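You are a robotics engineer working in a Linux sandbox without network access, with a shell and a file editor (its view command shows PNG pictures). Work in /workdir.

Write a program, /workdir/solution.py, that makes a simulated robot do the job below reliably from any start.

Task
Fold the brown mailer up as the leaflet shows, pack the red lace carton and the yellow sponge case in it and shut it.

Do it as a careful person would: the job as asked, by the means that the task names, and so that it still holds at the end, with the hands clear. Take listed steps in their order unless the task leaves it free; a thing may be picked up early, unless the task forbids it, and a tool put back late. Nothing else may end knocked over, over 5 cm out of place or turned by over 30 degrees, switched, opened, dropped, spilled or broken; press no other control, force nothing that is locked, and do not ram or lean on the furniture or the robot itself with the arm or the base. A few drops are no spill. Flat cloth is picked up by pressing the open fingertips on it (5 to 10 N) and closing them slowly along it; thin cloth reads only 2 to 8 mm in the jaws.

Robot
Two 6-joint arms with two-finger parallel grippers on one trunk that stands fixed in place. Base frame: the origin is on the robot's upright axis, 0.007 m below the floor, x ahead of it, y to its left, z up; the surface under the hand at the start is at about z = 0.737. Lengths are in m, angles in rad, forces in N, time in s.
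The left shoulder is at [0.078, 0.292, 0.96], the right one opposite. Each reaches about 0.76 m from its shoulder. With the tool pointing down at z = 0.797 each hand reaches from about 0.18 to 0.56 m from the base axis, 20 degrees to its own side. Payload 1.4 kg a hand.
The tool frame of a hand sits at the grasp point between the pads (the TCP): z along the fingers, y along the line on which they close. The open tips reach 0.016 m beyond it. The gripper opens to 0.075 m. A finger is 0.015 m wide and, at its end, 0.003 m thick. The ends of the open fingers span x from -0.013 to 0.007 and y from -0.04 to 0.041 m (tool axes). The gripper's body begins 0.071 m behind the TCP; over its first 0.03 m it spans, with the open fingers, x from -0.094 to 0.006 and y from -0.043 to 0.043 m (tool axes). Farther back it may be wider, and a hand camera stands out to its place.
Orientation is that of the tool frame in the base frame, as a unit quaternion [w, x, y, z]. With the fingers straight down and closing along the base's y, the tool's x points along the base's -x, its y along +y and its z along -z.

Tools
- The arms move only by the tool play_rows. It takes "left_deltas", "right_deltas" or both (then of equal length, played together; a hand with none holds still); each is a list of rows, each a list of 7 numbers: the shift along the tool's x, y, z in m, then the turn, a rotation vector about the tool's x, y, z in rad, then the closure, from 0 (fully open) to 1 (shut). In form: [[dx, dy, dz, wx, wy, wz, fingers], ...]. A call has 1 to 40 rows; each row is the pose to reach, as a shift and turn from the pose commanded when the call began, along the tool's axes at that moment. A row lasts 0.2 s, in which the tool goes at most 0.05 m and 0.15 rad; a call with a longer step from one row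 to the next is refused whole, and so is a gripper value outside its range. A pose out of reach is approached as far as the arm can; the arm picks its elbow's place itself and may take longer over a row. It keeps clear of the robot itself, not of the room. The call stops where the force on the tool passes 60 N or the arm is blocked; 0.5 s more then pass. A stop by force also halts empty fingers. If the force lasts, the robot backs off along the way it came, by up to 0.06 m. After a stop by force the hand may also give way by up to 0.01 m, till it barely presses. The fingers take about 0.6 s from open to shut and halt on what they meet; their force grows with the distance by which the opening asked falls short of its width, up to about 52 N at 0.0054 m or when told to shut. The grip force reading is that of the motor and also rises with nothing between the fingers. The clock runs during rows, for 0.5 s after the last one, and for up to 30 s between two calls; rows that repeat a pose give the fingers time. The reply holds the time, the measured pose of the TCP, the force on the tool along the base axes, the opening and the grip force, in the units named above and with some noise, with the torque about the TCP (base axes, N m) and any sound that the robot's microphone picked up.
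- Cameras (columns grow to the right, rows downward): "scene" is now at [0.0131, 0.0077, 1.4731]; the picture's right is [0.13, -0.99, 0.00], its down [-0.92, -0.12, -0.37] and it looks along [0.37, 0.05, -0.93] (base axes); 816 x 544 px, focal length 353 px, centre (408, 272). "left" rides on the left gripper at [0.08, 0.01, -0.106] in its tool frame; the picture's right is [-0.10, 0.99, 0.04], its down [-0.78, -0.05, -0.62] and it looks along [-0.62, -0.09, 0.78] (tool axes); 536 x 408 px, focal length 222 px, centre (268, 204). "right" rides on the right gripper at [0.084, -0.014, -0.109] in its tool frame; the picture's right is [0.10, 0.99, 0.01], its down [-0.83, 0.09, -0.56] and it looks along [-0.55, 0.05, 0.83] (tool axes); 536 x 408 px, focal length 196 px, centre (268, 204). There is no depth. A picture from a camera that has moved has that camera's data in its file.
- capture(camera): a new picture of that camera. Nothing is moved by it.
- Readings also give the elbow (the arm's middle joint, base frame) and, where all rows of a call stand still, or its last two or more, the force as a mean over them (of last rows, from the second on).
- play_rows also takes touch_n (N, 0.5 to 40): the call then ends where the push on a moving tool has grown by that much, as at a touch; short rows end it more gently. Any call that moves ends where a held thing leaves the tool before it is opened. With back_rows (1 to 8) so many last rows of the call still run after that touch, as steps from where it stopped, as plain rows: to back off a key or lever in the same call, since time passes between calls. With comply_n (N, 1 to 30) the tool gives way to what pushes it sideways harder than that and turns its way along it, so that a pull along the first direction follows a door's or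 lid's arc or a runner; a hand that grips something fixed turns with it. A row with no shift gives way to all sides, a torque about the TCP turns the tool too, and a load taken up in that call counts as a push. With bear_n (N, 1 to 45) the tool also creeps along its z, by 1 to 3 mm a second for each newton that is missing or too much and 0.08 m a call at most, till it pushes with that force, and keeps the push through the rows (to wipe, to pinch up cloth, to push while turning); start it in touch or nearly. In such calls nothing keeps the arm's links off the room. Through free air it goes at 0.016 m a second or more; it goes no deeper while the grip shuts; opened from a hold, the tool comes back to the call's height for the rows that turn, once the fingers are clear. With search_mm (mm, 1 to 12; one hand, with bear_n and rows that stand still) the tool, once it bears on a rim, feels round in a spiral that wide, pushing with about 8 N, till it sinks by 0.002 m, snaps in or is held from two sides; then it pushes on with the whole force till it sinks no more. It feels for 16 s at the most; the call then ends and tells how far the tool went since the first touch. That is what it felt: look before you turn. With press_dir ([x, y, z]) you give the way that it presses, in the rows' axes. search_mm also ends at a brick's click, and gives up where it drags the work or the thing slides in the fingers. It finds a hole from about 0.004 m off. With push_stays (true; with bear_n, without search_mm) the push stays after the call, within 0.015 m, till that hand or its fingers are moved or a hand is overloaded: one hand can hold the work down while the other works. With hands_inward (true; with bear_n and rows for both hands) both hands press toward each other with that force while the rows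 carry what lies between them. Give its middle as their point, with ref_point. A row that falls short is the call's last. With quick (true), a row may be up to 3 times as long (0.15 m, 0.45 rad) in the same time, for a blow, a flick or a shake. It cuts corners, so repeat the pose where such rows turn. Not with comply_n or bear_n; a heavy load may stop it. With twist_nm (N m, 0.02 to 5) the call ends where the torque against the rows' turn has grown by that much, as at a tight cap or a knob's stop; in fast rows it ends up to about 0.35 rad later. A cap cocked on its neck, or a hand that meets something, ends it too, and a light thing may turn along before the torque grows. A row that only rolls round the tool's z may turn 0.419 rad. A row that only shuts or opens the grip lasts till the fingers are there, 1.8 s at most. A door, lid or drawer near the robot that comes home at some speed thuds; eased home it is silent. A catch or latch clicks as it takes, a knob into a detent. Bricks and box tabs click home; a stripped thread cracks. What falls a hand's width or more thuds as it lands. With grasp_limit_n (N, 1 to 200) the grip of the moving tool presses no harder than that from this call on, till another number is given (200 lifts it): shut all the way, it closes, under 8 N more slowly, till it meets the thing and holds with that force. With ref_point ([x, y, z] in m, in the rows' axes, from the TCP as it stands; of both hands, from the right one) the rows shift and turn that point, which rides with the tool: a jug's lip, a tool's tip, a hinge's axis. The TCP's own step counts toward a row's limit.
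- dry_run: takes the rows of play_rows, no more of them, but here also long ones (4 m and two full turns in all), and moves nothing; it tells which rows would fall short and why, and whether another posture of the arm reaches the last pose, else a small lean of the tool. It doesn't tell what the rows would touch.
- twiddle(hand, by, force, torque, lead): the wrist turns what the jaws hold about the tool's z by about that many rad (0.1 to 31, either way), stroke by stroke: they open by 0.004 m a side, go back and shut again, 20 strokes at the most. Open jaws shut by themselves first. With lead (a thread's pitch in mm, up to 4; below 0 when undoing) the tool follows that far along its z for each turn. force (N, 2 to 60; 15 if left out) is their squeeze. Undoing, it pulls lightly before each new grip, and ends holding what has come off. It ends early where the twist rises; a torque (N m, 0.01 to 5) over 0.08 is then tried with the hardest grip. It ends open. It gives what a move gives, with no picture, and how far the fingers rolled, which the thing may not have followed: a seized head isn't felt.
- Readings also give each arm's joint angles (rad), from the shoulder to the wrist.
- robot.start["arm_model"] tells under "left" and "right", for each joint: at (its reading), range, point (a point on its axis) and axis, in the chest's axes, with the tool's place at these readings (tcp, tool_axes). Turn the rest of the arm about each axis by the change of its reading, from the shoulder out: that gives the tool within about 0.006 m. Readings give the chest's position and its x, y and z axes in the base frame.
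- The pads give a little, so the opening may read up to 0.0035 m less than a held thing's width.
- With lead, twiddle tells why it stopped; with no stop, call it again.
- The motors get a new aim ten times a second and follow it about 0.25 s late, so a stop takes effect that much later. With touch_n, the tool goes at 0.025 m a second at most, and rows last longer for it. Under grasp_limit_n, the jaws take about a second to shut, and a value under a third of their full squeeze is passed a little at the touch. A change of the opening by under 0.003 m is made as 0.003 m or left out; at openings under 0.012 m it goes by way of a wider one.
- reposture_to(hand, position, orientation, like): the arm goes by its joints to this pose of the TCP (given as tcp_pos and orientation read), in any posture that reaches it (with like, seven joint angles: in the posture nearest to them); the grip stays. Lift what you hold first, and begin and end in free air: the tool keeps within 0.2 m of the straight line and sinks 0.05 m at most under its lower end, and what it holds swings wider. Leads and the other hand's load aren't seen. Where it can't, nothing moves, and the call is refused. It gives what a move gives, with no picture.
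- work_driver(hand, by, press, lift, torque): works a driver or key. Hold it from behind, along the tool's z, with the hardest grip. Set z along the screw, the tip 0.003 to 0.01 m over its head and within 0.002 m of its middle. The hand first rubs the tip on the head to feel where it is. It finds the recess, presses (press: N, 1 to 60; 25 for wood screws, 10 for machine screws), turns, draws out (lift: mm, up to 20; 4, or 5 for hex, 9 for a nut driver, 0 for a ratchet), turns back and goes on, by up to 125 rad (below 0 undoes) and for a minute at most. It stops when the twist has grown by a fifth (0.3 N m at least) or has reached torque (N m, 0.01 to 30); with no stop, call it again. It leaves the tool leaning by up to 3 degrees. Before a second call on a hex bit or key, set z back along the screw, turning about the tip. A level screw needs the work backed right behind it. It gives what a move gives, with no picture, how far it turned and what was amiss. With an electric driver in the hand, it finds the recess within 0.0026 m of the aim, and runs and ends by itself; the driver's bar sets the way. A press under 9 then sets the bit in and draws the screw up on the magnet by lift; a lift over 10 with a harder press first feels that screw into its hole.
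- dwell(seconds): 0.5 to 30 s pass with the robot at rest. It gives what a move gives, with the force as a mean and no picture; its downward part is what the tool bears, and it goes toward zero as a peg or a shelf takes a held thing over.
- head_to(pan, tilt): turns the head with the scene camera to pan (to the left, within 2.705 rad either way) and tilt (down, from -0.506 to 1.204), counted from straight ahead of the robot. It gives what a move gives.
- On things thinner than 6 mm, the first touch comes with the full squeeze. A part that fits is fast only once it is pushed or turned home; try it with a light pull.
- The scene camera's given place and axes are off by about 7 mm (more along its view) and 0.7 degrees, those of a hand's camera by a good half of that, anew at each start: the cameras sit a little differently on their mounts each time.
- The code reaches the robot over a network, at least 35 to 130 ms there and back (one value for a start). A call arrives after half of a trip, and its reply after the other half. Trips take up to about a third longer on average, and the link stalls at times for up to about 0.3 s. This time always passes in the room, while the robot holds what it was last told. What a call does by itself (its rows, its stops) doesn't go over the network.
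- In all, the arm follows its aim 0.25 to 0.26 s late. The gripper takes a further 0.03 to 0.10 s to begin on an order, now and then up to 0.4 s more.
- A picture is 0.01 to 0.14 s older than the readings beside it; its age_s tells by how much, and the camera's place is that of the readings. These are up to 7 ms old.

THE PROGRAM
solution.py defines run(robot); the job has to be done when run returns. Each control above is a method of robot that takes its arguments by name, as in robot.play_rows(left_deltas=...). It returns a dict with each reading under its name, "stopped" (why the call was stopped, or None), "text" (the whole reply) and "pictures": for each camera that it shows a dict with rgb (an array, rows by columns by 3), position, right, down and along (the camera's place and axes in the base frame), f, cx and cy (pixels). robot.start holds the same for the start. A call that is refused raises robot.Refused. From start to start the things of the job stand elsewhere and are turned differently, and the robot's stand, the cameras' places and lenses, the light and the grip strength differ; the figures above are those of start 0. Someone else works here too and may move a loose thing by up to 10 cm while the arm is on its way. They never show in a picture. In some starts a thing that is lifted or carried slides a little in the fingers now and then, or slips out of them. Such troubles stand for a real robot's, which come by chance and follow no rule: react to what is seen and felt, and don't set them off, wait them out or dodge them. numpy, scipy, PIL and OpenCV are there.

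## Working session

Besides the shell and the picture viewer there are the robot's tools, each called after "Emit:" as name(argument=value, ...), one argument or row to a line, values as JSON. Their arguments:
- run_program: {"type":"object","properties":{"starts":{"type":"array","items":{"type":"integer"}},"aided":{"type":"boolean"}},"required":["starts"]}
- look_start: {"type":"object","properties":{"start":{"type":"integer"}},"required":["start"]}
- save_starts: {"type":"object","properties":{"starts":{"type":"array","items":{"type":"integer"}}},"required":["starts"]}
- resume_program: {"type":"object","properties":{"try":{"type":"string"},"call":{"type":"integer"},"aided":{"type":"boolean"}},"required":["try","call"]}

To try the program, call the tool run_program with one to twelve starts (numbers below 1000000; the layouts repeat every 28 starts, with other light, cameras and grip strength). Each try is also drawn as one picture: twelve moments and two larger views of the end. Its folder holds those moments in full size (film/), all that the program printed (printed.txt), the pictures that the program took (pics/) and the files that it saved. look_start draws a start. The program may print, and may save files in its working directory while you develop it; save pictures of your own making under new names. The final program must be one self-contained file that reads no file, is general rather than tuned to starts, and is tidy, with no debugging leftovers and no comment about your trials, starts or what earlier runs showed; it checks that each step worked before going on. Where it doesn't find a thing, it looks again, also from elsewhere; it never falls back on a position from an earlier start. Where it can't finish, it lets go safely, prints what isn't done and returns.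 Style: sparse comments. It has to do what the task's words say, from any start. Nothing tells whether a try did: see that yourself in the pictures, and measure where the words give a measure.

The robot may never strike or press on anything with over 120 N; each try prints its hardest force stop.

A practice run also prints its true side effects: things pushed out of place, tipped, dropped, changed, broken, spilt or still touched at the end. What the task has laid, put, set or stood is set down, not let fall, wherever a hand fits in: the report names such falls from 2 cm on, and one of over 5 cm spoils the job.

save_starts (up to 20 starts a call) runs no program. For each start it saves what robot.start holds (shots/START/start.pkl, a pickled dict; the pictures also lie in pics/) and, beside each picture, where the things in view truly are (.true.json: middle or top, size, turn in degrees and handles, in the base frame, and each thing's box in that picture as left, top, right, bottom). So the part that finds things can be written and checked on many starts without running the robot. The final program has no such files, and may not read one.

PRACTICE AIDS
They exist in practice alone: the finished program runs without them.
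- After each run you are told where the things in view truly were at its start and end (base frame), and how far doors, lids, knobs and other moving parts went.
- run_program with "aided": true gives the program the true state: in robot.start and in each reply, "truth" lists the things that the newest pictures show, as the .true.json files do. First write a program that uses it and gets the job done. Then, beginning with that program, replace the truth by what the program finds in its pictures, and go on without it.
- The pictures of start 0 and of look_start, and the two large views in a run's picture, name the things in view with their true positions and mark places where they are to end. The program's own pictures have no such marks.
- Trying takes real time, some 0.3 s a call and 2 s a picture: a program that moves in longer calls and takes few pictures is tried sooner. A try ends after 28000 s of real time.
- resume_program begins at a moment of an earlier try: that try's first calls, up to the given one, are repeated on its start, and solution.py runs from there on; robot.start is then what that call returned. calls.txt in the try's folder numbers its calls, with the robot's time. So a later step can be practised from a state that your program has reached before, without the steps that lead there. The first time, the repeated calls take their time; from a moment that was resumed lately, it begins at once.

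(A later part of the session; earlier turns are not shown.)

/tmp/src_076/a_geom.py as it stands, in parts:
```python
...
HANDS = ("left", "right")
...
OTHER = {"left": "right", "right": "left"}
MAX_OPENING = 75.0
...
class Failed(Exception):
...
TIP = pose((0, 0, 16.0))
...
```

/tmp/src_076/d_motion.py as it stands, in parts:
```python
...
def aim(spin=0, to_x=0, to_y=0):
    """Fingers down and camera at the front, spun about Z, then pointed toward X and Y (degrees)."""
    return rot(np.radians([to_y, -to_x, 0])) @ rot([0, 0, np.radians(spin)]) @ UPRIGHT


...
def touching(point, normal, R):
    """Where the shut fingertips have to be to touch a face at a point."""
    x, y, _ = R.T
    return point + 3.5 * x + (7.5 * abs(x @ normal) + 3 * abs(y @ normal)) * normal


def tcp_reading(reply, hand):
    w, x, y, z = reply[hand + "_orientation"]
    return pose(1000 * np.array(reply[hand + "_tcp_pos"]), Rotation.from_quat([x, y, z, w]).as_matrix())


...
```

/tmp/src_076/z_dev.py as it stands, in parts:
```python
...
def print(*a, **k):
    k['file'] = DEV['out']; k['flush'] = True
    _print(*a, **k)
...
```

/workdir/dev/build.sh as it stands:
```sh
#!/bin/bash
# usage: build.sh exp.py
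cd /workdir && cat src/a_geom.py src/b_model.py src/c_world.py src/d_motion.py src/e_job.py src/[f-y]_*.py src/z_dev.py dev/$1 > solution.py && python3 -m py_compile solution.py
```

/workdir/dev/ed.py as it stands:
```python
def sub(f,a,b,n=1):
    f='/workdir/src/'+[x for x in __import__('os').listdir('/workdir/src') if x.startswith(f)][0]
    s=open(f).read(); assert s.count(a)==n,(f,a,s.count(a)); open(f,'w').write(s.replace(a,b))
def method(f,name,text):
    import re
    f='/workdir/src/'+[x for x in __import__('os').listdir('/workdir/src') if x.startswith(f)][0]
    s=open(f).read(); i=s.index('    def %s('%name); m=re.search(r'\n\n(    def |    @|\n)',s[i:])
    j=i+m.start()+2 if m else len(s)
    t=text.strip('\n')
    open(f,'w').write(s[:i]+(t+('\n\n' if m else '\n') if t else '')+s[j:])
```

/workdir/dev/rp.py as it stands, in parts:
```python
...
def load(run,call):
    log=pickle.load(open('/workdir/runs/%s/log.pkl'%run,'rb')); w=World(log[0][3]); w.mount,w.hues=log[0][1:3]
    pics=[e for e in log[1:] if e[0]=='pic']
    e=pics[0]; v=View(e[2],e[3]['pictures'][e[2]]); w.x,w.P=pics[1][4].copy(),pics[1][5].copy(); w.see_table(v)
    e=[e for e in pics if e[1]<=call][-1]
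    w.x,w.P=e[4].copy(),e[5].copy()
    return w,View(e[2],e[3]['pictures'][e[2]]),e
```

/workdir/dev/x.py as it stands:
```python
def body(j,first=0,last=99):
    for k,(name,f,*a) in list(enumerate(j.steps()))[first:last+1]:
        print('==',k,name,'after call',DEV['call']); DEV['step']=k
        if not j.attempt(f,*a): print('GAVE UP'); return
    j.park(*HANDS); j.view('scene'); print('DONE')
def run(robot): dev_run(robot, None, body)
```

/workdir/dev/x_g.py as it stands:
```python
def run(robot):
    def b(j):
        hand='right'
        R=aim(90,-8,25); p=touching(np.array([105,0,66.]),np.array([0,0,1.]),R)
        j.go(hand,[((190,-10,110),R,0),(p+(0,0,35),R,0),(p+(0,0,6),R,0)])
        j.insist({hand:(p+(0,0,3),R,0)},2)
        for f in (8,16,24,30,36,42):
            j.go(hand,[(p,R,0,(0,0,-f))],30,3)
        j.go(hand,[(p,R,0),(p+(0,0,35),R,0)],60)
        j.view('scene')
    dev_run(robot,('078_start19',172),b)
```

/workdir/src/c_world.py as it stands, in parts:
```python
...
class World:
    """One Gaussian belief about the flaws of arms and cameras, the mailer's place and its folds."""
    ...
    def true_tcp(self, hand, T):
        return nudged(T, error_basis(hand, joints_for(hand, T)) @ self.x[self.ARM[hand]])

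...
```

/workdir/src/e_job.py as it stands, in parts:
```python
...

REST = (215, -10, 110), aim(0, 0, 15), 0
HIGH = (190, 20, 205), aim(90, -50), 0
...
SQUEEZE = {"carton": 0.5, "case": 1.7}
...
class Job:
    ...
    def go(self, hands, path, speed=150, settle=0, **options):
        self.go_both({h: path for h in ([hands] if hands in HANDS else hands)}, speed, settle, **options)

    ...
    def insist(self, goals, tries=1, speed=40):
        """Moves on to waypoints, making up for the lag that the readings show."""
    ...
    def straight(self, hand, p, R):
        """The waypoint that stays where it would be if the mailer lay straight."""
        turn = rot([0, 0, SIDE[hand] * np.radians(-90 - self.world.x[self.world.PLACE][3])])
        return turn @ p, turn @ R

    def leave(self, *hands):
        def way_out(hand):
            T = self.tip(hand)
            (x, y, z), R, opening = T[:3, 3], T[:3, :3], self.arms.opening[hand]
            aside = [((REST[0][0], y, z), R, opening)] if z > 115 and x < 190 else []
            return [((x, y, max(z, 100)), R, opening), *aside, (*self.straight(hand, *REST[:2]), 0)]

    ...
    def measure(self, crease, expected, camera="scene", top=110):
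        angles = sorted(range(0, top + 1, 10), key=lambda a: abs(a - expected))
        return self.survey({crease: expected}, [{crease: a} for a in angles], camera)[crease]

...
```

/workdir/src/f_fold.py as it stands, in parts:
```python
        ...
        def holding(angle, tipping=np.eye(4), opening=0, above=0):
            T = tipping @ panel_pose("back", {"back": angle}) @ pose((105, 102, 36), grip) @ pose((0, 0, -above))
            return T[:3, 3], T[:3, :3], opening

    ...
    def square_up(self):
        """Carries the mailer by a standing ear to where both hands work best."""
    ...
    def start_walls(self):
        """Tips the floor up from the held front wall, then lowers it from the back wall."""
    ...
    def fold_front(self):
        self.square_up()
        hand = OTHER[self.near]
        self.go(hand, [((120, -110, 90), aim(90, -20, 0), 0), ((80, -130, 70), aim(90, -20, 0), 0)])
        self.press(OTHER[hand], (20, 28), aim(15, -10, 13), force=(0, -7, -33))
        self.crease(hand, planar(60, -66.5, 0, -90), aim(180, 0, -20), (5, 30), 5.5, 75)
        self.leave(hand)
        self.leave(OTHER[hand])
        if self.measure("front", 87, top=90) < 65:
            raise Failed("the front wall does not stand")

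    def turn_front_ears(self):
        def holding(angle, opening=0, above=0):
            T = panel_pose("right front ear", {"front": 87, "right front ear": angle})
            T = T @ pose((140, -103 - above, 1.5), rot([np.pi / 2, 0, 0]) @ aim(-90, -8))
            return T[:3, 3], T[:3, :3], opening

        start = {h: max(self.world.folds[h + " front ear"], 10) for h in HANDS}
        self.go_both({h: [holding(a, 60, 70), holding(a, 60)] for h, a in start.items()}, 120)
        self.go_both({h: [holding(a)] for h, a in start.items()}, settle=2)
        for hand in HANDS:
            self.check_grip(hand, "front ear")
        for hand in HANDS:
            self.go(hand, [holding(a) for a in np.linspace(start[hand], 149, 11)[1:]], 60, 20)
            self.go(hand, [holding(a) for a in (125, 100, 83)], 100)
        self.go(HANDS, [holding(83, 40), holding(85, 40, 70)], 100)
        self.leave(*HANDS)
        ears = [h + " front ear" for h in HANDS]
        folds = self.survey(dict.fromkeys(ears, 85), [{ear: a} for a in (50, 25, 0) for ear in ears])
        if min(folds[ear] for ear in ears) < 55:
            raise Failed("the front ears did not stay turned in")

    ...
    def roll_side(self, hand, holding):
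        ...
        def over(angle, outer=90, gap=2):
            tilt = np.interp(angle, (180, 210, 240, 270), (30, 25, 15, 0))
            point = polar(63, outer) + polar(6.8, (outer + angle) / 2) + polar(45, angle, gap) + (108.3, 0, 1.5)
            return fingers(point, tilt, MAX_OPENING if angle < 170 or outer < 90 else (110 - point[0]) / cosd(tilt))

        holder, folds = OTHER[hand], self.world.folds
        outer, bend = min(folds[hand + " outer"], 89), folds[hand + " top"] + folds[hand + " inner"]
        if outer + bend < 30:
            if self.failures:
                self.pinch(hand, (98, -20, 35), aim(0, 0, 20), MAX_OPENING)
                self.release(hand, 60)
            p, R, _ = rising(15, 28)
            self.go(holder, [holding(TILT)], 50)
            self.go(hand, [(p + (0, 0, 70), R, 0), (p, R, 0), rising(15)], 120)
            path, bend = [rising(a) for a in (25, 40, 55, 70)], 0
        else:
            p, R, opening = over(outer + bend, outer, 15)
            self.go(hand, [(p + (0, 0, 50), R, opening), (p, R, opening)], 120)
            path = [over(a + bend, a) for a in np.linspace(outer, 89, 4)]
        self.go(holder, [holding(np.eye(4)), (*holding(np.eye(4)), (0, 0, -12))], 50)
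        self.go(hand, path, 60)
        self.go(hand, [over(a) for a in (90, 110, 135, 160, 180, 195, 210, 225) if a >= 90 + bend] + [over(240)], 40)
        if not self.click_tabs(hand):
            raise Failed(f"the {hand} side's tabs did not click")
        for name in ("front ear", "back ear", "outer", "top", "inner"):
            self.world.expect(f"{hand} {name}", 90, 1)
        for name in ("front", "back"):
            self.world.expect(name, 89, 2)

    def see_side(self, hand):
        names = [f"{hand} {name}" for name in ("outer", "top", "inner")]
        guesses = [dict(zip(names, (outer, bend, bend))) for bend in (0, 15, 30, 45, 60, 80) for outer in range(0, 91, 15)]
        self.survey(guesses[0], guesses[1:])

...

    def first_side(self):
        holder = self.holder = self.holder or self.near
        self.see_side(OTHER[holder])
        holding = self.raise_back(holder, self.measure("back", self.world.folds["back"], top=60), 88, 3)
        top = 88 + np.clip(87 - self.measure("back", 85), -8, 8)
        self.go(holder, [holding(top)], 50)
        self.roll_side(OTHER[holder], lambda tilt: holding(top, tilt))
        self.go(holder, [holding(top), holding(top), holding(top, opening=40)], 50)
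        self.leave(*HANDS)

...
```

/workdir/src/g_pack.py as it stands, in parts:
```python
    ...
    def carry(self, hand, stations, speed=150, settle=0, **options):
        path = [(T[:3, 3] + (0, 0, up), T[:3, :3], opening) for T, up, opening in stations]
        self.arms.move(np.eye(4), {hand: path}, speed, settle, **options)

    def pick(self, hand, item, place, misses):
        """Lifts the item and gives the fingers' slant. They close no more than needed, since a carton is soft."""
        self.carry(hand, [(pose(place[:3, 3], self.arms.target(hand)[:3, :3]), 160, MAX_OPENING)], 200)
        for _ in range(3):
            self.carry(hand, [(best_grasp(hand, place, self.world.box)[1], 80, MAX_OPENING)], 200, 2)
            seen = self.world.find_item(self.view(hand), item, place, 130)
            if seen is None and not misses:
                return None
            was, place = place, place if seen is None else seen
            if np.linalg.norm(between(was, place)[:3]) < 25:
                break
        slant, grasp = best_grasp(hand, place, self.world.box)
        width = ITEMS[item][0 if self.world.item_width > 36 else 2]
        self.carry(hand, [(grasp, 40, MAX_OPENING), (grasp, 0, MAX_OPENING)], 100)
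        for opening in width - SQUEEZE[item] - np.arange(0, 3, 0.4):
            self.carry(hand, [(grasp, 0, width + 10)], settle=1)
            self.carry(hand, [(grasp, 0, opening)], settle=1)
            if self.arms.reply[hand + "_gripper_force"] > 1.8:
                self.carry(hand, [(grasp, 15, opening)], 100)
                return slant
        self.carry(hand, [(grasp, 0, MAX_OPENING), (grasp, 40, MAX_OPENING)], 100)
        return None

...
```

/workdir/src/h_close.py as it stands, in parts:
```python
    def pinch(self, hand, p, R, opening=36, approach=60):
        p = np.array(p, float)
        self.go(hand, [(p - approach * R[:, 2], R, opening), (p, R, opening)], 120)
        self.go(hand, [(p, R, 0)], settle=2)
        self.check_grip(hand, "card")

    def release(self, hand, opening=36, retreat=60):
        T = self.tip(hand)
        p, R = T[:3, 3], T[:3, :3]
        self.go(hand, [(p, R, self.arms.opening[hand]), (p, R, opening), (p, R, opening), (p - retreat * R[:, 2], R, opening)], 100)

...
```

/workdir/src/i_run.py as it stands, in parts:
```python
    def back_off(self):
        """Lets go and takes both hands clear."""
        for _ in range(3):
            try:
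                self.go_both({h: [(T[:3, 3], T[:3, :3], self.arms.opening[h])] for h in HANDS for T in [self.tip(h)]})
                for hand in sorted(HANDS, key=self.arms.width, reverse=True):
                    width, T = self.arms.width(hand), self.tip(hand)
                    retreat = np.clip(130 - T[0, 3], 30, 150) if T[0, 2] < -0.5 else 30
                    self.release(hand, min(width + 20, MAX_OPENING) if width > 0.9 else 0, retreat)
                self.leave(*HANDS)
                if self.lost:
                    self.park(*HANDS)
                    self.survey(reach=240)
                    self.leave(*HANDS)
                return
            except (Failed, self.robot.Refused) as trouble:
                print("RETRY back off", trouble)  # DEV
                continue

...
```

Emit:
resume_program(
  try="078_start19",
  call=172,
  aided=true,
)

```text
start 19: the program ran to its end; ended at 408 s after 10 calls; force stops 0; side effects: none; picture: runs/084_start19/film.png
truly, at the start (base frame, m): brown mailer middle [0.389, 0.043, 0.727], turned -97.0 degrees; red lace carton middle [0.337, 0.441, 0.734], turned -78.0 degrees; brown mailer inside top [0.393, 0.043, 0.728], turned -97.0 degrees; yellow sponge case middle [0.445, -0.331, 0.734], turned -75.0 degrees; brown mailer left front ear middle [0.31, 0.189, 0.727], turned to -0.0 degrees (shut 90.0, open 0.0); brown mailer front wall middle [0.292, 0.056, 0.727], turned to 0.0 degrees (shut 90.0, open 0.0); brown mailer left outer wall middle [0.406, 0.182, 0.727], turned to 0.0 degrees (shut 90.0, open 0.0); brown mailer left wall top middle [0.411, 0.217, 0.727], turned to 0.0 degrees (shut 90.0, open 0.0); brown mailer left inner wall middle [0.415, 0.251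, 0.727], turned to 0.0 degrees (shut 90.0, open 0.0); brown mailer left back ear middle [0.502, 0.165, 0.727], turned to 0.0 degrees (shut 90.0, open 0.0); brown mailer right inner wall middle [0.363, -0.164, 0.727], turned to 0.0 degrees (shut 90.0, open 0.0); brown mailer back wall middle [0.486, 0.031, 0.727], turned to -0.0 degrees (shut 90.0, open 0.0); brown mailer right front ear middle [0.276, -0.078, 0.727], turned to -0.0 degrees (shut 90.0, open 0.0); brown mailer right wall top middle [0.367, -0.13, 0.727], turned to 0.0 degrees (shut 90.0, open 0.0); brown mailer right outer wall middle [0.372, -0.095, 0.727], turned to 0.0 degrees (shut 90.0, open 0.0); brown mailer left lid wing middle [0.599, 0.139, 0.727], turned to 0.0 degrees (shut 90.0, open 0.0)
truly, at the end (base frame, m): brown mailer middle [0.392, 0.004, 0.727], turned -87.0 degrees; red lace carton middle [0.337, 0.441, 0.734], turned -78.0 degrees; brown mailer inside top [0.396, 0.004, 0.728], turned -87.0 degrees; yellow sponge case middle [0.445, -0.331, 0.734], turned -75.0 degrees; brown mailer right wall top middle [0.397, -0.101, 0.79], turned to 84.2 degrees (shut 90.0, open 0.0); brown mailer right lid wing middle [0.467, -0.113, 0.857], turned to 0.0 degrees (shut 90.0, open 0.0); brown mailer right inner wall middle [0.397, -0.097, 0.76], turned to 95.1 degrees (shut 90.0, open 0.0); brown mailer right outer wall middle [0.398, -0.105, 0.759], turned to 89.6 degrees (shut 90.0, open 0.0); brown mailer left lid wing middle [0.454, 0.128, 0.857], turned to 0.1 degrees (shut 90.0, open 0.0); brown mailer left wall top middle [0.387, 0.109, 0.79], turned to 91.2 degrees (shut 90.0, open 0.0); brown mailer lid middle [0.46, 0.007, 0.855], turned to -0.4 degrees (shut 90.0, open 0.0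); brown mailer left outer wall middle [0.387, 0.112, 0.759], turned to 89.6 degrees (shut 90.0, open 0.0); brown mailer left front ear middle [0.35, 0.107, 0.758], turned to 89.6 degrees (shut 90.0, open 0.0); brown mailer left inner wall middle [0.387, 0.105, 0.759], turned to 88.1 degrees (shut 90.0, open 0.0); brown mailer front wall middle [0.325, 0.0, 0.758], turned to 89.4 degrees (shut 90.0, open 0.0); brown mailer back wall middle [0.459, 0.007, 0.759], turned to 89.4 degrees (shut 90.0, open 0.0)
truly, parts that move: brown mailer left front ear turns from 90 (shut) to 0 (open) degrees: -0 at the start, -0 to 89.6 on the way, 89.6 at the end; brown mailer front wall turns from 90 (shut) to 0 (open) degrees: 0 at the start, 0 to 89.4 on the way, 89.4 at the end; brown mailer left outer wall turns from 90 (shut) to 0 (open) degrees: 0 at the start, 0 to 89.6 on the way, 89.6 at the end; brown mailer left wall top turns from 90 (shut) to 0 (open) degrees: 0 at the start, 0 to 91.2 on the way, 91.2 at the end; brown mailer left inner wall turns from 90 (shut) to 0 (open) degrees: 0 at the start, 0 to 88.1 on the way, 88.1 at the end; brown mailer left back ear turns from 90 (shut) to 0 (open) degrees: 0 at the start, 0 to 0 on the way, 0 at the end; brown mailer right inner wall turns from 90 (shut) to 0 (open) degrees: 0 at the start, 0 to 99 on the way, 95.1 at the end; brown mailer back wall turns from 90 (shut) to 0 (open) degrees: -0 at the start, -0 to 89.4 on the way, 89.4 at the end
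```

```bash
cd /workdir && cat runs/084_start19/log.txt | cut -c1-250 | grep -v '^ '
```

```text
#173 t394 | R [110,0,76] e[2,0,2] F[-1,1,1] w0 BOX[0.39,0.004,0.727] -87.0 0 front=89
#174 t395 | R [109,0,70] e[2,0,1] F[1,-1,1] w0 
#175 t397 | R [110,-5,64] e[0,5,4] F[-1,1,5] w0 
#176 t398 | R [110,-6,62] e[-2,14,10] F[2,-4,12] w0 
#177 t400 | R [110,-7,61] e[-4,24,17] F[1,-5,20] w0 
#178 t402 | R [112,-9,58] e[-3,30,19] F[1,-5,26] w0 Rtop=81 Rinner=98
#179 t404 | R [113,-12,55] e[-3,35,22] F[2,-6,31] w0 Rtop=82 Rinner=97
#180 t405 | R [114,-12,53] e[-4,42,27] F[1,-10,42] w0 Rtop=84 Rinner=95
#181 t408 | R [108,1,102] e[0,1,-1] F[0,0,-4] w0 BOX[0.392,0.004,0.727] -87.0 0 
```

```bash
cd /workdir && sed -i 's/R=aim(90,-8,25); p=touching(np.array(\[105,0,66.\])/R=aim(90,12,25); p=touching(np.array([101.5,0,65.])/' dev/x_g.py && dev/build.sh x_g.py
```

```text
(no output)
```

Emit:
resume_program(
  try="078_start19",
  call=172,
  aided=true,
)

```text
start 19: the program ran to its end; ended at 407 s after 10 calls; force stops 0; side effects: none; picture: runs/085_start19/film.png
truly, at the start (base frame, m): brown mailer middle [0.389, 0.043, 0.727], turned -97.0 degrees; red lace carton middle [0.337, 0.441, 0.734], turned -78.0 degrees; brown mailer inside top [0.393, 0.043, 0.728], turned -97.0 degrees; yellow sponge case middle [0.445, -0.331, 0.734], turned -75.0 degrees; brown mailer left front ear middle [0.31, 0.189, 0.727], turned to -0.0 degrees (shut 90.0, open 0.0); brown mailer front wall middle [0.292, 0.056, 0.727], turned to 0.0 degrees (shut 90.0, open 0.0); brown mailer left outer wall middle [0.406, 0.182, 0.727], turned to 0.0 degrees (shut 90.0, open 0.0); brown mailer left wall top middle [0.411, 0.217, 0.727], turned to 0.0 degrees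 (shut 90.0, open 0.0); brown mailer left inner wall middle [0.415, 0.251, 0.727], turned to 0.0 degrees (shut 90.0, open 0.0); brown mailer left back ear middle [0.502, 0.165, 0.727], turned to 0.0 degrees (shut 90.0, open 0.0); brown mailer right inner wall middle [0.363, -0.164, 0.727], turned to 0.0 degrees (shut 90.0, open 0.0); brown mailer back wall middle [0.486, 0.031, 0.727], turned to -0.0 degrees (shut 90.0, open 0.0); brown mailer right front ear middle [0.276, -0.078, 0.727], turned to -0.0 degrees (shut 90.0, open 0.0); brown mailer right wall top middle [0.367, -0.13, 0.727], turned to 0.0 degrees (shut 90.0, open 0.0); brown mailer right outer wall middle [0.372, -0.095, 0.727], turned to 0.0 degrees (shut 90.0, open 0.0); brown mailer left lid wing middle [0.599, 0.139, 0.727], turned to 0.0 degrees (shut 90.0, open 0.0)
truly, at the end (base frame, m): brown mailer middle [0.39, 0.004, 0.727], turned -87.0 degrees; red lace carton middle [0.337, 0.441, 0.734], turned -78.0 degrees; brown mailer inside top [0.394, 0.004, 0.729], turned -87.0 degrees; yellow sponge case middle [0.445, -0.331, 0.734], turned -75.0 degrees; brown mailer right wall top middle [0.395, -0.101, 0.79], turned to 94.9 degrees (shut 90.0, open 0.0); brown mailer right lid wing middle [0.464, -0.113, 0.857], turned to 0.0 degrees (shut 90.0, open 0.0); brown mailer right outer wall middle [0.395, -0.105, 0.759], turned to 89.6 degrees (shut 90.0, open 0.0); brown mailer right inner wall middle [0.395, -0.098, 0.758], turned to 85.4 degrees (shut 90.0, open 0.0); brown mailer left lid wing middle [0.452, 0.127, 0.857], turned to 0.1 degrees (shut 90.0, open 0.0); brown mailer left wall top middle [0.385, 0.109, 0.79], turned to 91.2 degrees (shut 90.0, open 0.0); brown mailer lid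 middle [0.458, 0.007, 0.855], turned to -0.4 degrees (shut 90.0, open 0.0); brown mailer left outer wall middle [0.385, 0.112, 0.759], turned to 89.6 degrees (shut 90.0, open 0.0); brown mailer left inner wall middle [0.385, 0.105, 0.759], turned to 88.1 degrees (shut 90.0, open 0.0); brown mailer left front ear middle [0.348, 0.107, 0.758], turned to 89.6 degrees (shut 90.0, open 0.0); brown mailer front wall middle [0.323, 0.001, 0.758], turned to 89.4 degrees (shut 90.0, open 0.0); brown mailer back wall middle [0.457, 0.007, 0.759], turned to 89.4 degrees (shut 90.0, open 0.0)
truly, parts that move: brown mailer left front ear turns from 90 (shut) to 0 (open) degrees: -0 at the start, -0 to 89.6 on the way, 89.6 at the end; brown mailer front wall turns from 90 (shut) to 0 (open) degrees: 0 at the start, 0 to 89.4 on the way, 89.4 at the end; brown mailer left outer wall turns from 90 (shut) to 0 (open) degrees: 0 at the start, 0 to 89.6 on the way, 89.6 at the end; brown mailer left wall top turns from 90 (shut) to 0 (open) degrees: 0 at the start, 0 to 91.2 on the way, 91.2 at the end; brown mailer left inner wall turns from 90 (shut) to 0 (open) degrees: 0 at the start, 0 to 88.1 on the way, 88.1 at the end; brown mailer left back ear turns from 90 (shut) to 0 (open) degrees: 0 at the start, 0 to 0 on the way, 0 at the end; brown mailer right inner wall turns from 90 (shut) to 0 (open) degrees: 0 at the start, 0 to 99 on the way, 85.4 at the end; brown mailer back wall turns from 90 (shut) to 0 (open) degrees: -0 at the start, -0 to 89.4 on the way, 89.4 at the end
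```

```bash
cd /workdir && cat runs/085_start19/log.txt | cut -c1-250 | grep -v '^ '
```

```text
#173 t394 | R [106,0,76] e[1,0,2] F[0,-1,3] w0 BOX[0.39,0.004,0.727] -87.0 0 front=89
#174 t395 | R [105,-1,70] e[1,0,1] F[-1,1,1] w0 
#175 t397 | R [104,-3,66] e[3,4,6] F[3,-2,4] w0 
#176 t398 | R [105,-4,64] e[7,11,13] F[0,0,14] w0 Rtop=81 Rinner=98
#177 t400 | R [105,-4,62] e[10,18,20] F[1,-1,17] w0 Rtop=93 Rinner=87
#178 t402 | R [106,-5,61] e[14,23,25] F[-2,-3,25] w0 Rtop=95 Rinner=86
#179 t403 | R [107,-7,58] e[17,26,29] F[-2,-1,28] w0 
#180 t405 | R [108,-8,55] e[21,31,33] F[-3,-3,33] w0 
#181 t407 | R [105,0,102] e[0,1,-1] F[0,0,-3] w0 
```

```bash
cd /workdir && grep -n -A12 'def turn_front_ears' /tmp/src_076/f_fold.py | tail -3; grep -n -A17 'def turn_front_ears' /tmp/src_076/f_fold.py | tail -5; for r in 078_start21 078_start9 078_start19 077_start9; do echo $r; dev/lg $r 7 12 | cut -c1-200 | grep -v '^ '; done
```

```text
145-            self.check_grip(hand, "front ear")
146-        for hand in HANDS:
147-            self.go(hand, [holding(a) for a in np.linspace(start[hand], 149, 11)[1:]], 60, 20)
148-            self.go(hand, [holding(a) for a in (125, 100, 76)], 100)
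149-        self.go(HANDS, [holding(80, 40), holding(85, 40, 70)], 100)
150-        self.leave(*HANDS)
151-        ears = [h + " front ear" for h in HANDS]
152-        folds = self.survey(dict.fromkeys(ears, 85), [{ear: a} for a in (50, 25, 0) for ear in ears])
078_start21
== 7 turn the front ears in after call 107
#108 t238 | L [-141,-59,40] e[-2,3,2] F[1,-1,3] w59 | R [140,-65,38] e[0,-2,0] F[-1,-1,2] w60 BOX[0.405,0.009,0.727] -92.0 0 front=79 back=36 Rfe=-20
#109 t241 | L [-141,-60,40] e[-1,2,2] F[0,-2,0] w2 | R [140,-62,38] e[0,1,0] F[0,0,1] w2 BOX[0.397,0.01,0.727] -90.0 0 front=87 Lfe=9 Rfe=9
#110 t249 | L [-73,-50,41] e[2,0,2] F[-2,-2,6] w2 BOX[0.396,0.01,0.727] -90.0 0 Lfe=149 Rfe=8
#111 t252 | L [-109,-36,41] e[0,-2,1] F[2,4,4] w2 BOX[0.394,0.011,0.727] -89.0 0 Lfe=84
#112 t257 | R [78,-48,40] e[3,2,1] F[2,-3,2] w2 BOX[0.391,0.009,0.727] -90.0 0 Lfe=83 Rfe=139 right hand out of reach, approached as far as the arm can: row 20 (row 20: the arm would meet the other ar
RETRY a move fell short: out of reach
#113 t257 | L [-109,-36,41] e[0,0,0] F[0,2,4] w2 | R [78,-48,40] e[0,0,0] F[2,-3,2] w2 
#114 t259 | L [-109,-32,70] e[0,1,-1] F[0,0,-2] w22 
#115 t261 | R [77,-46,65] e[2,1,-4] F[2,0,-2] w22 BOX[0.386,0.025,0.742] -97.0 13 front=82 back=35 Lfe=80 Rfe=108
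#116 t264 | L [-215,-14,110] e[0,-1,0] F[1,3,-1] w0 | R [218,-8,109] e[3,-1,-1] F[0,5,-1] w2 BOX[0.359,-0.087,0.758] -65.0 26 front=67 back=32 Rfe=66
#117 t267 | L [-139,-61,37] e[0,2,-1] F[0,-1,3] w60 | R [140,-61,35] e[1,1,-3] F[-1,-1,3] w60 BOX[0.351,-0.063,0.742] -71.0 13 front=80 Lfe=69
078_start9
== 7 turn the front ears in after call 107
#108 t250 | L [-137,-63,40] e[2,0,1] F[0,-1,2] w60 | R [139,-60,39] e[0,2,1] F[0,-1,3] w60 
#109 t253 | L [-138,-63,39] e[2,-1,1] F[-1,0,0] w2 | R [139,-60,38] e[0,2,0] F[0,0,2] w2 BOX[0.387,-0.045,0.74] -88.0 0 front=87 back=36 Lfe=11 Rfe=8
#110 t261 | L [-72,-49,41] e[3,1,2] F[-1,-1,4] w2 BOX[0.389,-0.046,0.739] -88.0 0 Lfe=149
#111 t264 | L [-107,-32,41] e[2,1,1] F[0,-2,2] w2 BOX[0.388,-0.046,0.739] -88.0 0 Lfe=84
#112 t273 | l [-109,-34,40] e[0,0,1] F[-1,-1,1] w2 | R [76,-49,40] e[1,2,1] F[-1,3,3] w2 BOX[0.386,-0.044,0.739] -89.0 0 Rfe=149
#113 t276 | R [109,-34,41] e[0,0,1] F[-1,8,0] w2 Rfe=83
#114 t278 | L [-109,-38,108] e[-1,0,-1] F[3,7,-1] w40 | R [107,-36,106] e[-2,1,-3] F[0,-1,-3] w40 
#115 t280 | L [-215,-7,111] e[1,-1,1] F[4,5,0] w0 | R [213,-13,111] e[-2,1,1] F[-1,5,-1] w0 
== 8 lock one side wall after call 116
078_start19
== 7 turn the front ears in after call 112
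#113 t257 | L [-140,-62,38] e[-1,0,0] F[1,0,3] w60 | R [141,-63,38] e[1,-1,0] F[0,0,3] w60 
#114 t259 | L [-140,-63,38] e[0,-1,0] F[1,0,1] w2 | R [140,-64,38] e[1,-2,0] F[-1,-1,2] w2 BOX[0.372,0.009,0.727] -90.0 0 front=87 back=39 Lfe=10 Rfe=10
#115 t267 | L [-77,-48,40] e[-2,2,2] F[-3,2,2] w2 | r [141,-65,38] e[2,-3,0] F[3,1,1] w2 BOX[0.375,0.005,0.727] -91.0 0 Lfe=148 Rfe=11
#116 t270 | L [-111,-36,41] e[-1,-2,1] F[1,5,0] w2 BOX[0.373,0.008,0.727] -90.0 0 Lfe=83 Rfe=9
#117 t279 | l [-109,-36,40] e[0,-3,0] F[1,2,0] w2 | R [73,-51,40] e[-2,-1,1] F[-5,4,6] w2 BOX[0.372,0.005,0.727] -90.0 0 Lfe=82 Rfe=149
#118 t282 | R [110,-34,40] e[0,-1,1] F[-3,4,1] w2 BOX[0.37,0.004,0.727] -91.0 0 Rfe=84
#119 t284 | L [-109,-37,109] e[-1,0,-1] F[1,5,-2] w40 | R [108,-38,109] e[0,-1,-1] F[1,1,-2] w40 
#120 t285 | L [-214,-10,111] e[1,-1,1] F[1,5,-1] w0 | R [216,-11,111] e[1,0,1] F[-1,4,-1] w0 
== 8 lock one side wall after call 121
077_start9
== 7 turn the front ears in after call 112
#113 t265 | L [-141,-61,39] e[-1,2,1] F[-1,-1,2] w60 | R [141,-62,38] e[1,0,0] F[0,-1,2] w60 
#114 t267 | L [-141,-62,39] e[-1,0,1] F[0,1,1] w2 | R [140,-64,38] e[1,-1,-1] F[1,-1,0] w2 BOX[0.382,-0.043,0.739] -89.0 0 front=87 back=38 Lfe=10 Rfe=9
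#115 t276 | L [-72,-50,42] e[3,0,3] F[3,0,5] w2 BOX[0.382,-0.041,0.739] -88.0 0 Lfe=148
#116 t279 | L [-112,-33,41] e[1,1,1] F[3,3,3] w2 BOX[0.381,-0.042,0.739] -88.0 0 Lfe=77
#117 t288 | R [76,-51,40] e[1,-1,1] F[1,3,3] w2 BOX[0.38,-0.041,0.739] -88.0 0 Rfe=148
#118 t291 | l [-114,-35,41] e[0,0,2] F[-1,1,2] w2 | R [114,-37,40] e[1,-2,0] F[-2,4,-1] w2 BOX[0.379,-0.04,0.739] -88.0 0 Rfe=76
#119 t293 | L [-108,-37,108] e[0,0,-1] F[0,-1,-1] w40 | R [107,-37,109] e[-1,0,0] F[-1,5,-2] w40 
#120 t295 | L [-214,-4,110] e[2,1,0] F[3,5,0] w0 | R [216,-15,108] e[1,-1,-2] F[-1,2,1] w0 
== 8 lock one side wall after call 121
```

```bash
cd /workdir && cp -r src /tmp/src_085 && cd dev && python3 - <<'EOF'
from ed import *
sub('f','''            self.go(hand, [holding(a) for a in (125, 100, 83)], 100)
        self.go(HANDS, [holding(83, 40), holding(85, 40, 70)], 100)''','''            self.go(hand, [holding(a) for a in (125, 100, 74)], 100)
        self.go(HANDS, [holding(90), holding(86, 40), holding(85, 40, 70)], 100)''')
sub('e','''            return [((x, y, max(z, 100)), R, opening), *aside, (*self.straight(hand, *REST[:2]), 0)]''',
'''            rest = self.straight(hand, *REST)
            return [((x, y, max(z, 100)), R, opening), *aside, (*rest, opening), (*rest, 0)]''')
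sub('e','REST = (215, -10, 110), aim(0, 0, 15), 0','REST = (215, -10, 110), aim(0, 0, 15)')
sub('e','min(width + 20, MAX_OPENING)','min(width + 45, MAX_OPENING)')
sub('f','''            if self.failures:
                self.pinch(hand, (98, -20, 35), aim(0, 0, 20), MAX_OPENING)
                self.release(hand, 60)
''','''            self.gather_ears(hand)
''')
sub('f','''            raise Failed(f"the {hand} side's tabs did not click")
''','''            raise Failed(f"the {hand} side's tabs did not click")
        self.seat_tabs(hand)
''')
sub('f','''    def see_side(self, hand):''','''    def gather_ears(self, hand):
        """Ears that stand out would jam the rising wall."""
        p, R = np.array([98, -1, 28]), aim(0, 0, 20)
        above = p + (0, -15, 65), R, MAX_OPENING
        self.go(hand, [above, (p, R, MAX_OPENING), (p, R, 6)], 120, 2)
        self.go(hand, [(p, R, 60), above], 120)

    def see_side(self, hand):''')
sub('f','''    def first_side(self):''','''    def seat_tabs(self, hand):
        """Presses on the inner edge of the ridge, which takes the tabs right home."""
        R = aim(90, 7, 28)
        p = touching(np.array([101, 0, 65]), np.array([0, 0, 1]), R)
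        self.go(hand, [((105, -5, 90), aim(0, 0, 30), 22), (p + (0, 0, 20), R, 0), (p + (0, 0, 5), R, 0)])
        self.insist({hand: (p + (0, 0, 3), R, 0)})
        self.go(hand, [(p, R, 0, (0, 0, -30))], 30, 3)
        self.go(hand, [(p, R, 0), (p + (0, 0, 30), R, 0)], 60)

    def first_side(self):''')
sub('f','''        self.square_up()
        hand = OTHER[self.near]
''','''        if self.failures and self.measure("front", 26, top=90) < 12:
            self.start_walls()
        self.square_up()
        hand = OTHER[self.near]
''')
EOF
cd ..; grep -n 'REST' src/*.py; dev/build.sh x.py; grep -n -B8 -A3 'stop' runs/078_start26/log.txt | cut -c1-260 | tail -14
```

```text
src/e_job.py:5:REST = (215, -10, 110), aim(0, 0, 15)
src/e_job.py:104:            aside = [((REST[0][0], y, z), R, opening)] if z > 115 and x < 190 else []
src/e_job.py:105:            rest = self.straight(hand, *REST)
--
494-#409 t731 | L [-331,-175,235] e[-1,2,-1] F[1,0,-3] w0 | R [310,-187,235] e[-1,2,-1] F[0,0,-3] w0 
495-  TRUE [0.387, -0.005, 0.725] -88.0 tilt 0 front=89 Lbe=90 Louter=90 Ltop=91 Linner=89 Rbe=90 Router=90 Rtop=90 Rinner=90
496-  TRUE [0.387, -0.005, 0.725] -88.0 tilt 0 front=89 Lbe=90 Louter=90 Ltop=91 Linner=89 Rbe=90 Router=90 Rtop=90 Rinner=90
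497-  seen 45 scene 313 of 335 [388.8  -7.2 723.8 -89. ] front=90 back=91 lid=-2 Lfe=90 Lbe=90 Lwing=2 Louter=90 Ltop=84 Linner=90 Rfe=90 Rbe=90 Rwing=-2 Router=89 Rtop=84 Rinner=90
498-item carton [-268.   -68.8] 50.422637939453125
499-#412 t733 | L [-266,-68,159] e[2,0,-1] F[-1,-4,0] w75 
500-#413 t736 | L [-269,-69,87] e[-1,0,-1] F[1,0,3] w75 
501-  TRUE [0.387, -0.005, 0.725] -88.0 tilt 0 front=89 back=89 Lbe=90 Louter=90 Ltop=91 Linner=89 Rtop=90
502:#415 t738 | L [-267,-68,20] e[4,1,12] F[-1,-1,4] w75  stopped in row 4 (left hand): the force on the tool passed its limit at 79 N (the readings are from after the stop); the commanded pose is now the measured one
503:RETRY a move fell short: stopped in row 4 (left hand): the force on the tool passed its limit at 79 N (the readings are from after the stop); the commanded pose is now the measured one
504-#416 t739 | L [-267,-68,21] e[0,0,1] F[0,3,0] w75 | R [309,-187,235] e[0,0,0] F[0,0,0] w0 
505-#417 t740 | L [-281,-78,47] e[-2,-1,0] F[1,1,-3] w75 
506-#418 t742 | R [309,-195,263] e[0,1,-1] F[0,0,-3] w0 Traceback (most recent call last):
  File "<stdin>", line 9, in <module>
  File "/workdir/dev/ed.py", line 3, in sub
    s=open(f).read(); assert s.count(a)==n,(f,a,s.count(a)); open(f,'w').write(s.replace(a,b))
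                             ^^^^^^^^^^^^^
AssertionError: ('/workdir/src/e_job.py', 'min(width + 20, MAX_OPENING)', 0)
```

```bash
cd /workdir && grep -n 'width + 20' src/*; cd dev && python3 - <<'EOF'
from ed import *
sub('i','min(width + 20, MAX_OPENING)','min(width + 45, MAX_OPENING)')
sub('f','''            if self.failures:
                self.pinch(hand, (98, -20, 35), aim(0, 0, 20), MAX_OPENING)
                self.release(hand, 60)
''','''            self.gather_ears(hand)
''')
sub('f','''            raise Failed(f"the {hand} side's tabs did not click")
''','''            raise Failed(f"the {hand} side's tabs did not click")
        self.seat_tabs(hand)
''')
sub('f','''    def see_side(self, hand):''','''    def gather_ears(self, hand):
        """Ears that stand out would jam the rising wall."""
        p, R = np.array([98, -1, 28]), aim(0, 0, 20)
        above = p + (0, -15, 65), R, MAX_OPENING
        self.go(hand, [above, (p, R, MAX_OPENING), (p, R, 6)], 120, 2)
        self.go(hand, [(p, R, 60), above], 120)

    def see_side(self, hand):''')
sub('f','''    def first_side(self):''','''    def seat_tabs(self, hand):
        """Presses on the inner edge of the ridge, which takes the tabs right home."""
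        R = aim(90, 7, 28)
        p = touching(np.array([101, 0, 65]), np.array([0, 0, 1]), R)
        self.go(hand, [((105, -5, 90), aim(0, 0, 30), 22), (p + (0, 0, 20), R, 0), (p + (0, 0, 5), R, 0)])
        self.insist({hand: (p + (0, 0, 3), R, 0)})
        self.go(hand, [(p, R, 0, (0, 0, -30))], 30, 3)
        self.go(hand, [(p, R, 0), (p + (0, 0, 30), R, 0)], 60)

    def first_side(self):''')
sub('f','''        self.square_up()
        hand = OTHER[self.near]
''','''        if self.failures and self.measure("front", 26, top=90) < 12:
            self.start_walls()
        self.square_up()
        hand = OTHER[self.near]
''')
EOF
cd ..; dev/build.sh x.py; python3 - <<'EOF'
import sys,pickle; sys.path.insert(0,'/workdir/dev')
from geo import *
log=pickle.load(open('/workdir/runs/078_start26/log.pkl','rb')); w=World(log[0][3])
for e in log:
    if e[0] in('play','pic') and 400<=e[1]<=418:
        r=e[2] if e[0]=='play' else e[3]; w.x=e[-2]
        t=[t for t in r.get('truth',[]) if 'carton' in t['name']]
        T=w.true_tcp('left',tcp_reading(r,'left'))@TIP
        print(e[1],e[0],[(x['centre'],x['yaw'],x['tilt']) for x in t],T[:3,3].round(),round(np.degrees(np.arctan2(T[1,1],T[0,1]))),round(r['left_width']*1000))
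EOF
```

```text
src/i_run.py:10:                    self.release(hand, min(width + 20, MAX_OPENING) if width > 0.9 else 0, retreat)
400 play [([0.318, 0.262, 0.732], -48.0, 0)] [376. 154. 807.] 91 43
401 play [([0.318, 0.262, 0.732], -48.0, 0)] [389.  34. 807.] 91 43
402 play [([0.318, 0.262, 0.732], -48.0, 0)] [393.  34. 778.] 91 43
403 play [([0.318, 0.262, 0.732], -48.0, 0)] [394.  35. 743.] 91 43
404 play [([0.318, 0.262, 0.732], -48.0, 0)] [401.  35. 739.] 91 43
405 play [([0.318, 0.262, 0.732], -48.0, 0)] [400.  35. 733.] 91 43
406 play [([0.318, 0.262, 0.732], -48.0, 0)] [399.  39. 733.] 91 57
407 play [([0.318, 0.262, 0.732], -48.0, 0)] [385.  35. 821.] 91 57
408 play [([0.318, 0.262, 0.732], -48.0, 0)] [379. 210. 830.] 90 0
409 play [([0.318, 0.262, 0.732], -48.0, 0)] [207. 321. 959.] 90 0Traceback (most recent call last):
  File "<stdin>", line 8, in <module>
  File "/workdir/solution.py", line 609, in tcp_reading
    w, x, y, z = reply[hand + "_orientation"]
                 ~~~~~^^^^^^^^^^^^^^^^^^^^^^^
KeyError: 'left_orientation'
```

```bash
cd /workdir && python3 - <<'EOF'
import sys,pickle; sys.path.insert(0,'/workdir/dev')
from geo import *
log=pickle.load(open('/workdir/runs/078_start26/log.pkl','rb')); w=World(log[0][3])
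for e in log:
    if e[0] in('play',) and 392<=e[1]<=418 and not 400<=e[1]<=409:
        r=e[2]; w.x=e[-2]
        t=[t for t in r.get('truth',[]) if 'carton' in t['name']]
        T=w.true_tcp('left',tcp_reading(r,'left'))@TIP
        print(e[1],[(x['centre'],x['yaw'],x['tilt']) for x in t],T[:3,3].round(),round(np.degrees(np.arctan2(T[1,1],T[0,1]))),round(r['left_width']*1000),r['left_gripper_force'])
EOF
```

```text
393 [([0.316, 0.296, 0.732], -66.0, 0)] [313. 295. 881.] 90 75 0.0
394 [([0.316, 0.296, 0.732], -66.0, 0)] [315. 296. 810.] 23 75 0.0
396 [([0.316, 0.296, 0.732], -66.0, 0)] [313. 298. 730.] 23 75 0.1
397 [([0.315, 0.296, 0.732], -66.0, 0)] [312. 297. 730.] 23 44 0.1
398 [([0.315, 0.296, 0.732], -66.0, 0)] [313. 298. 744.] 23 44 0.0
399 [([0.318, 0.262, 0.732], -48.0, 0)] [375. 184. 748.] 91 43 0.1
412 [([0.318, 0.262, 0.732], -48.0, 0)] [316. 258. 882.] 90 75 0.0
413 [([0.318, 0.262, 0.732], -48.0, 0)] [315. 260. 811.] 42 75 0.0
415 [([0.306, 0.22, 0.732], -50.0, 0)] [316. 258. 743.] 42 75 0.0
416 [([0.306, 0.22, 0.732], -50.0, 0)] [316. 259. 745.] 42 75 0.1
417 [([0.306, 0.22, 0.732], -50.0, 0)] [306. 273. 770.] 42 75 0.1
418 [([0.306, 0.22, 0.732], -50.0, 0)] [306. 273. 771.] 42 75 0.0
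```

```bash
cd /workdir/dev && python3 - <<'EOF'
from ed import *
sub('g','''        self.carry(hand, [(grasp, 40, MAX_OPENING), (grasp, 0, MAX_OPENING)], 100)
        for opening in width - SQUEEZE[item] - np.arange(0, 3, 0.4):
''','''        self.carry(hand, [(grasp, 40, MAX_OPENING), (grasp, 22, MAX_OPENING)], 100)
        self.carry(hand, [(grasp, 0, MAX_OPENING)], 15, touch_n=12 + 8 * self.failures)
        for opening in width - SQUEEZE[item] - np.arange(0, 3, 0.4):
''')
EOF
cd ..; dev/build.sh x.py
```

```text
(no output)
```

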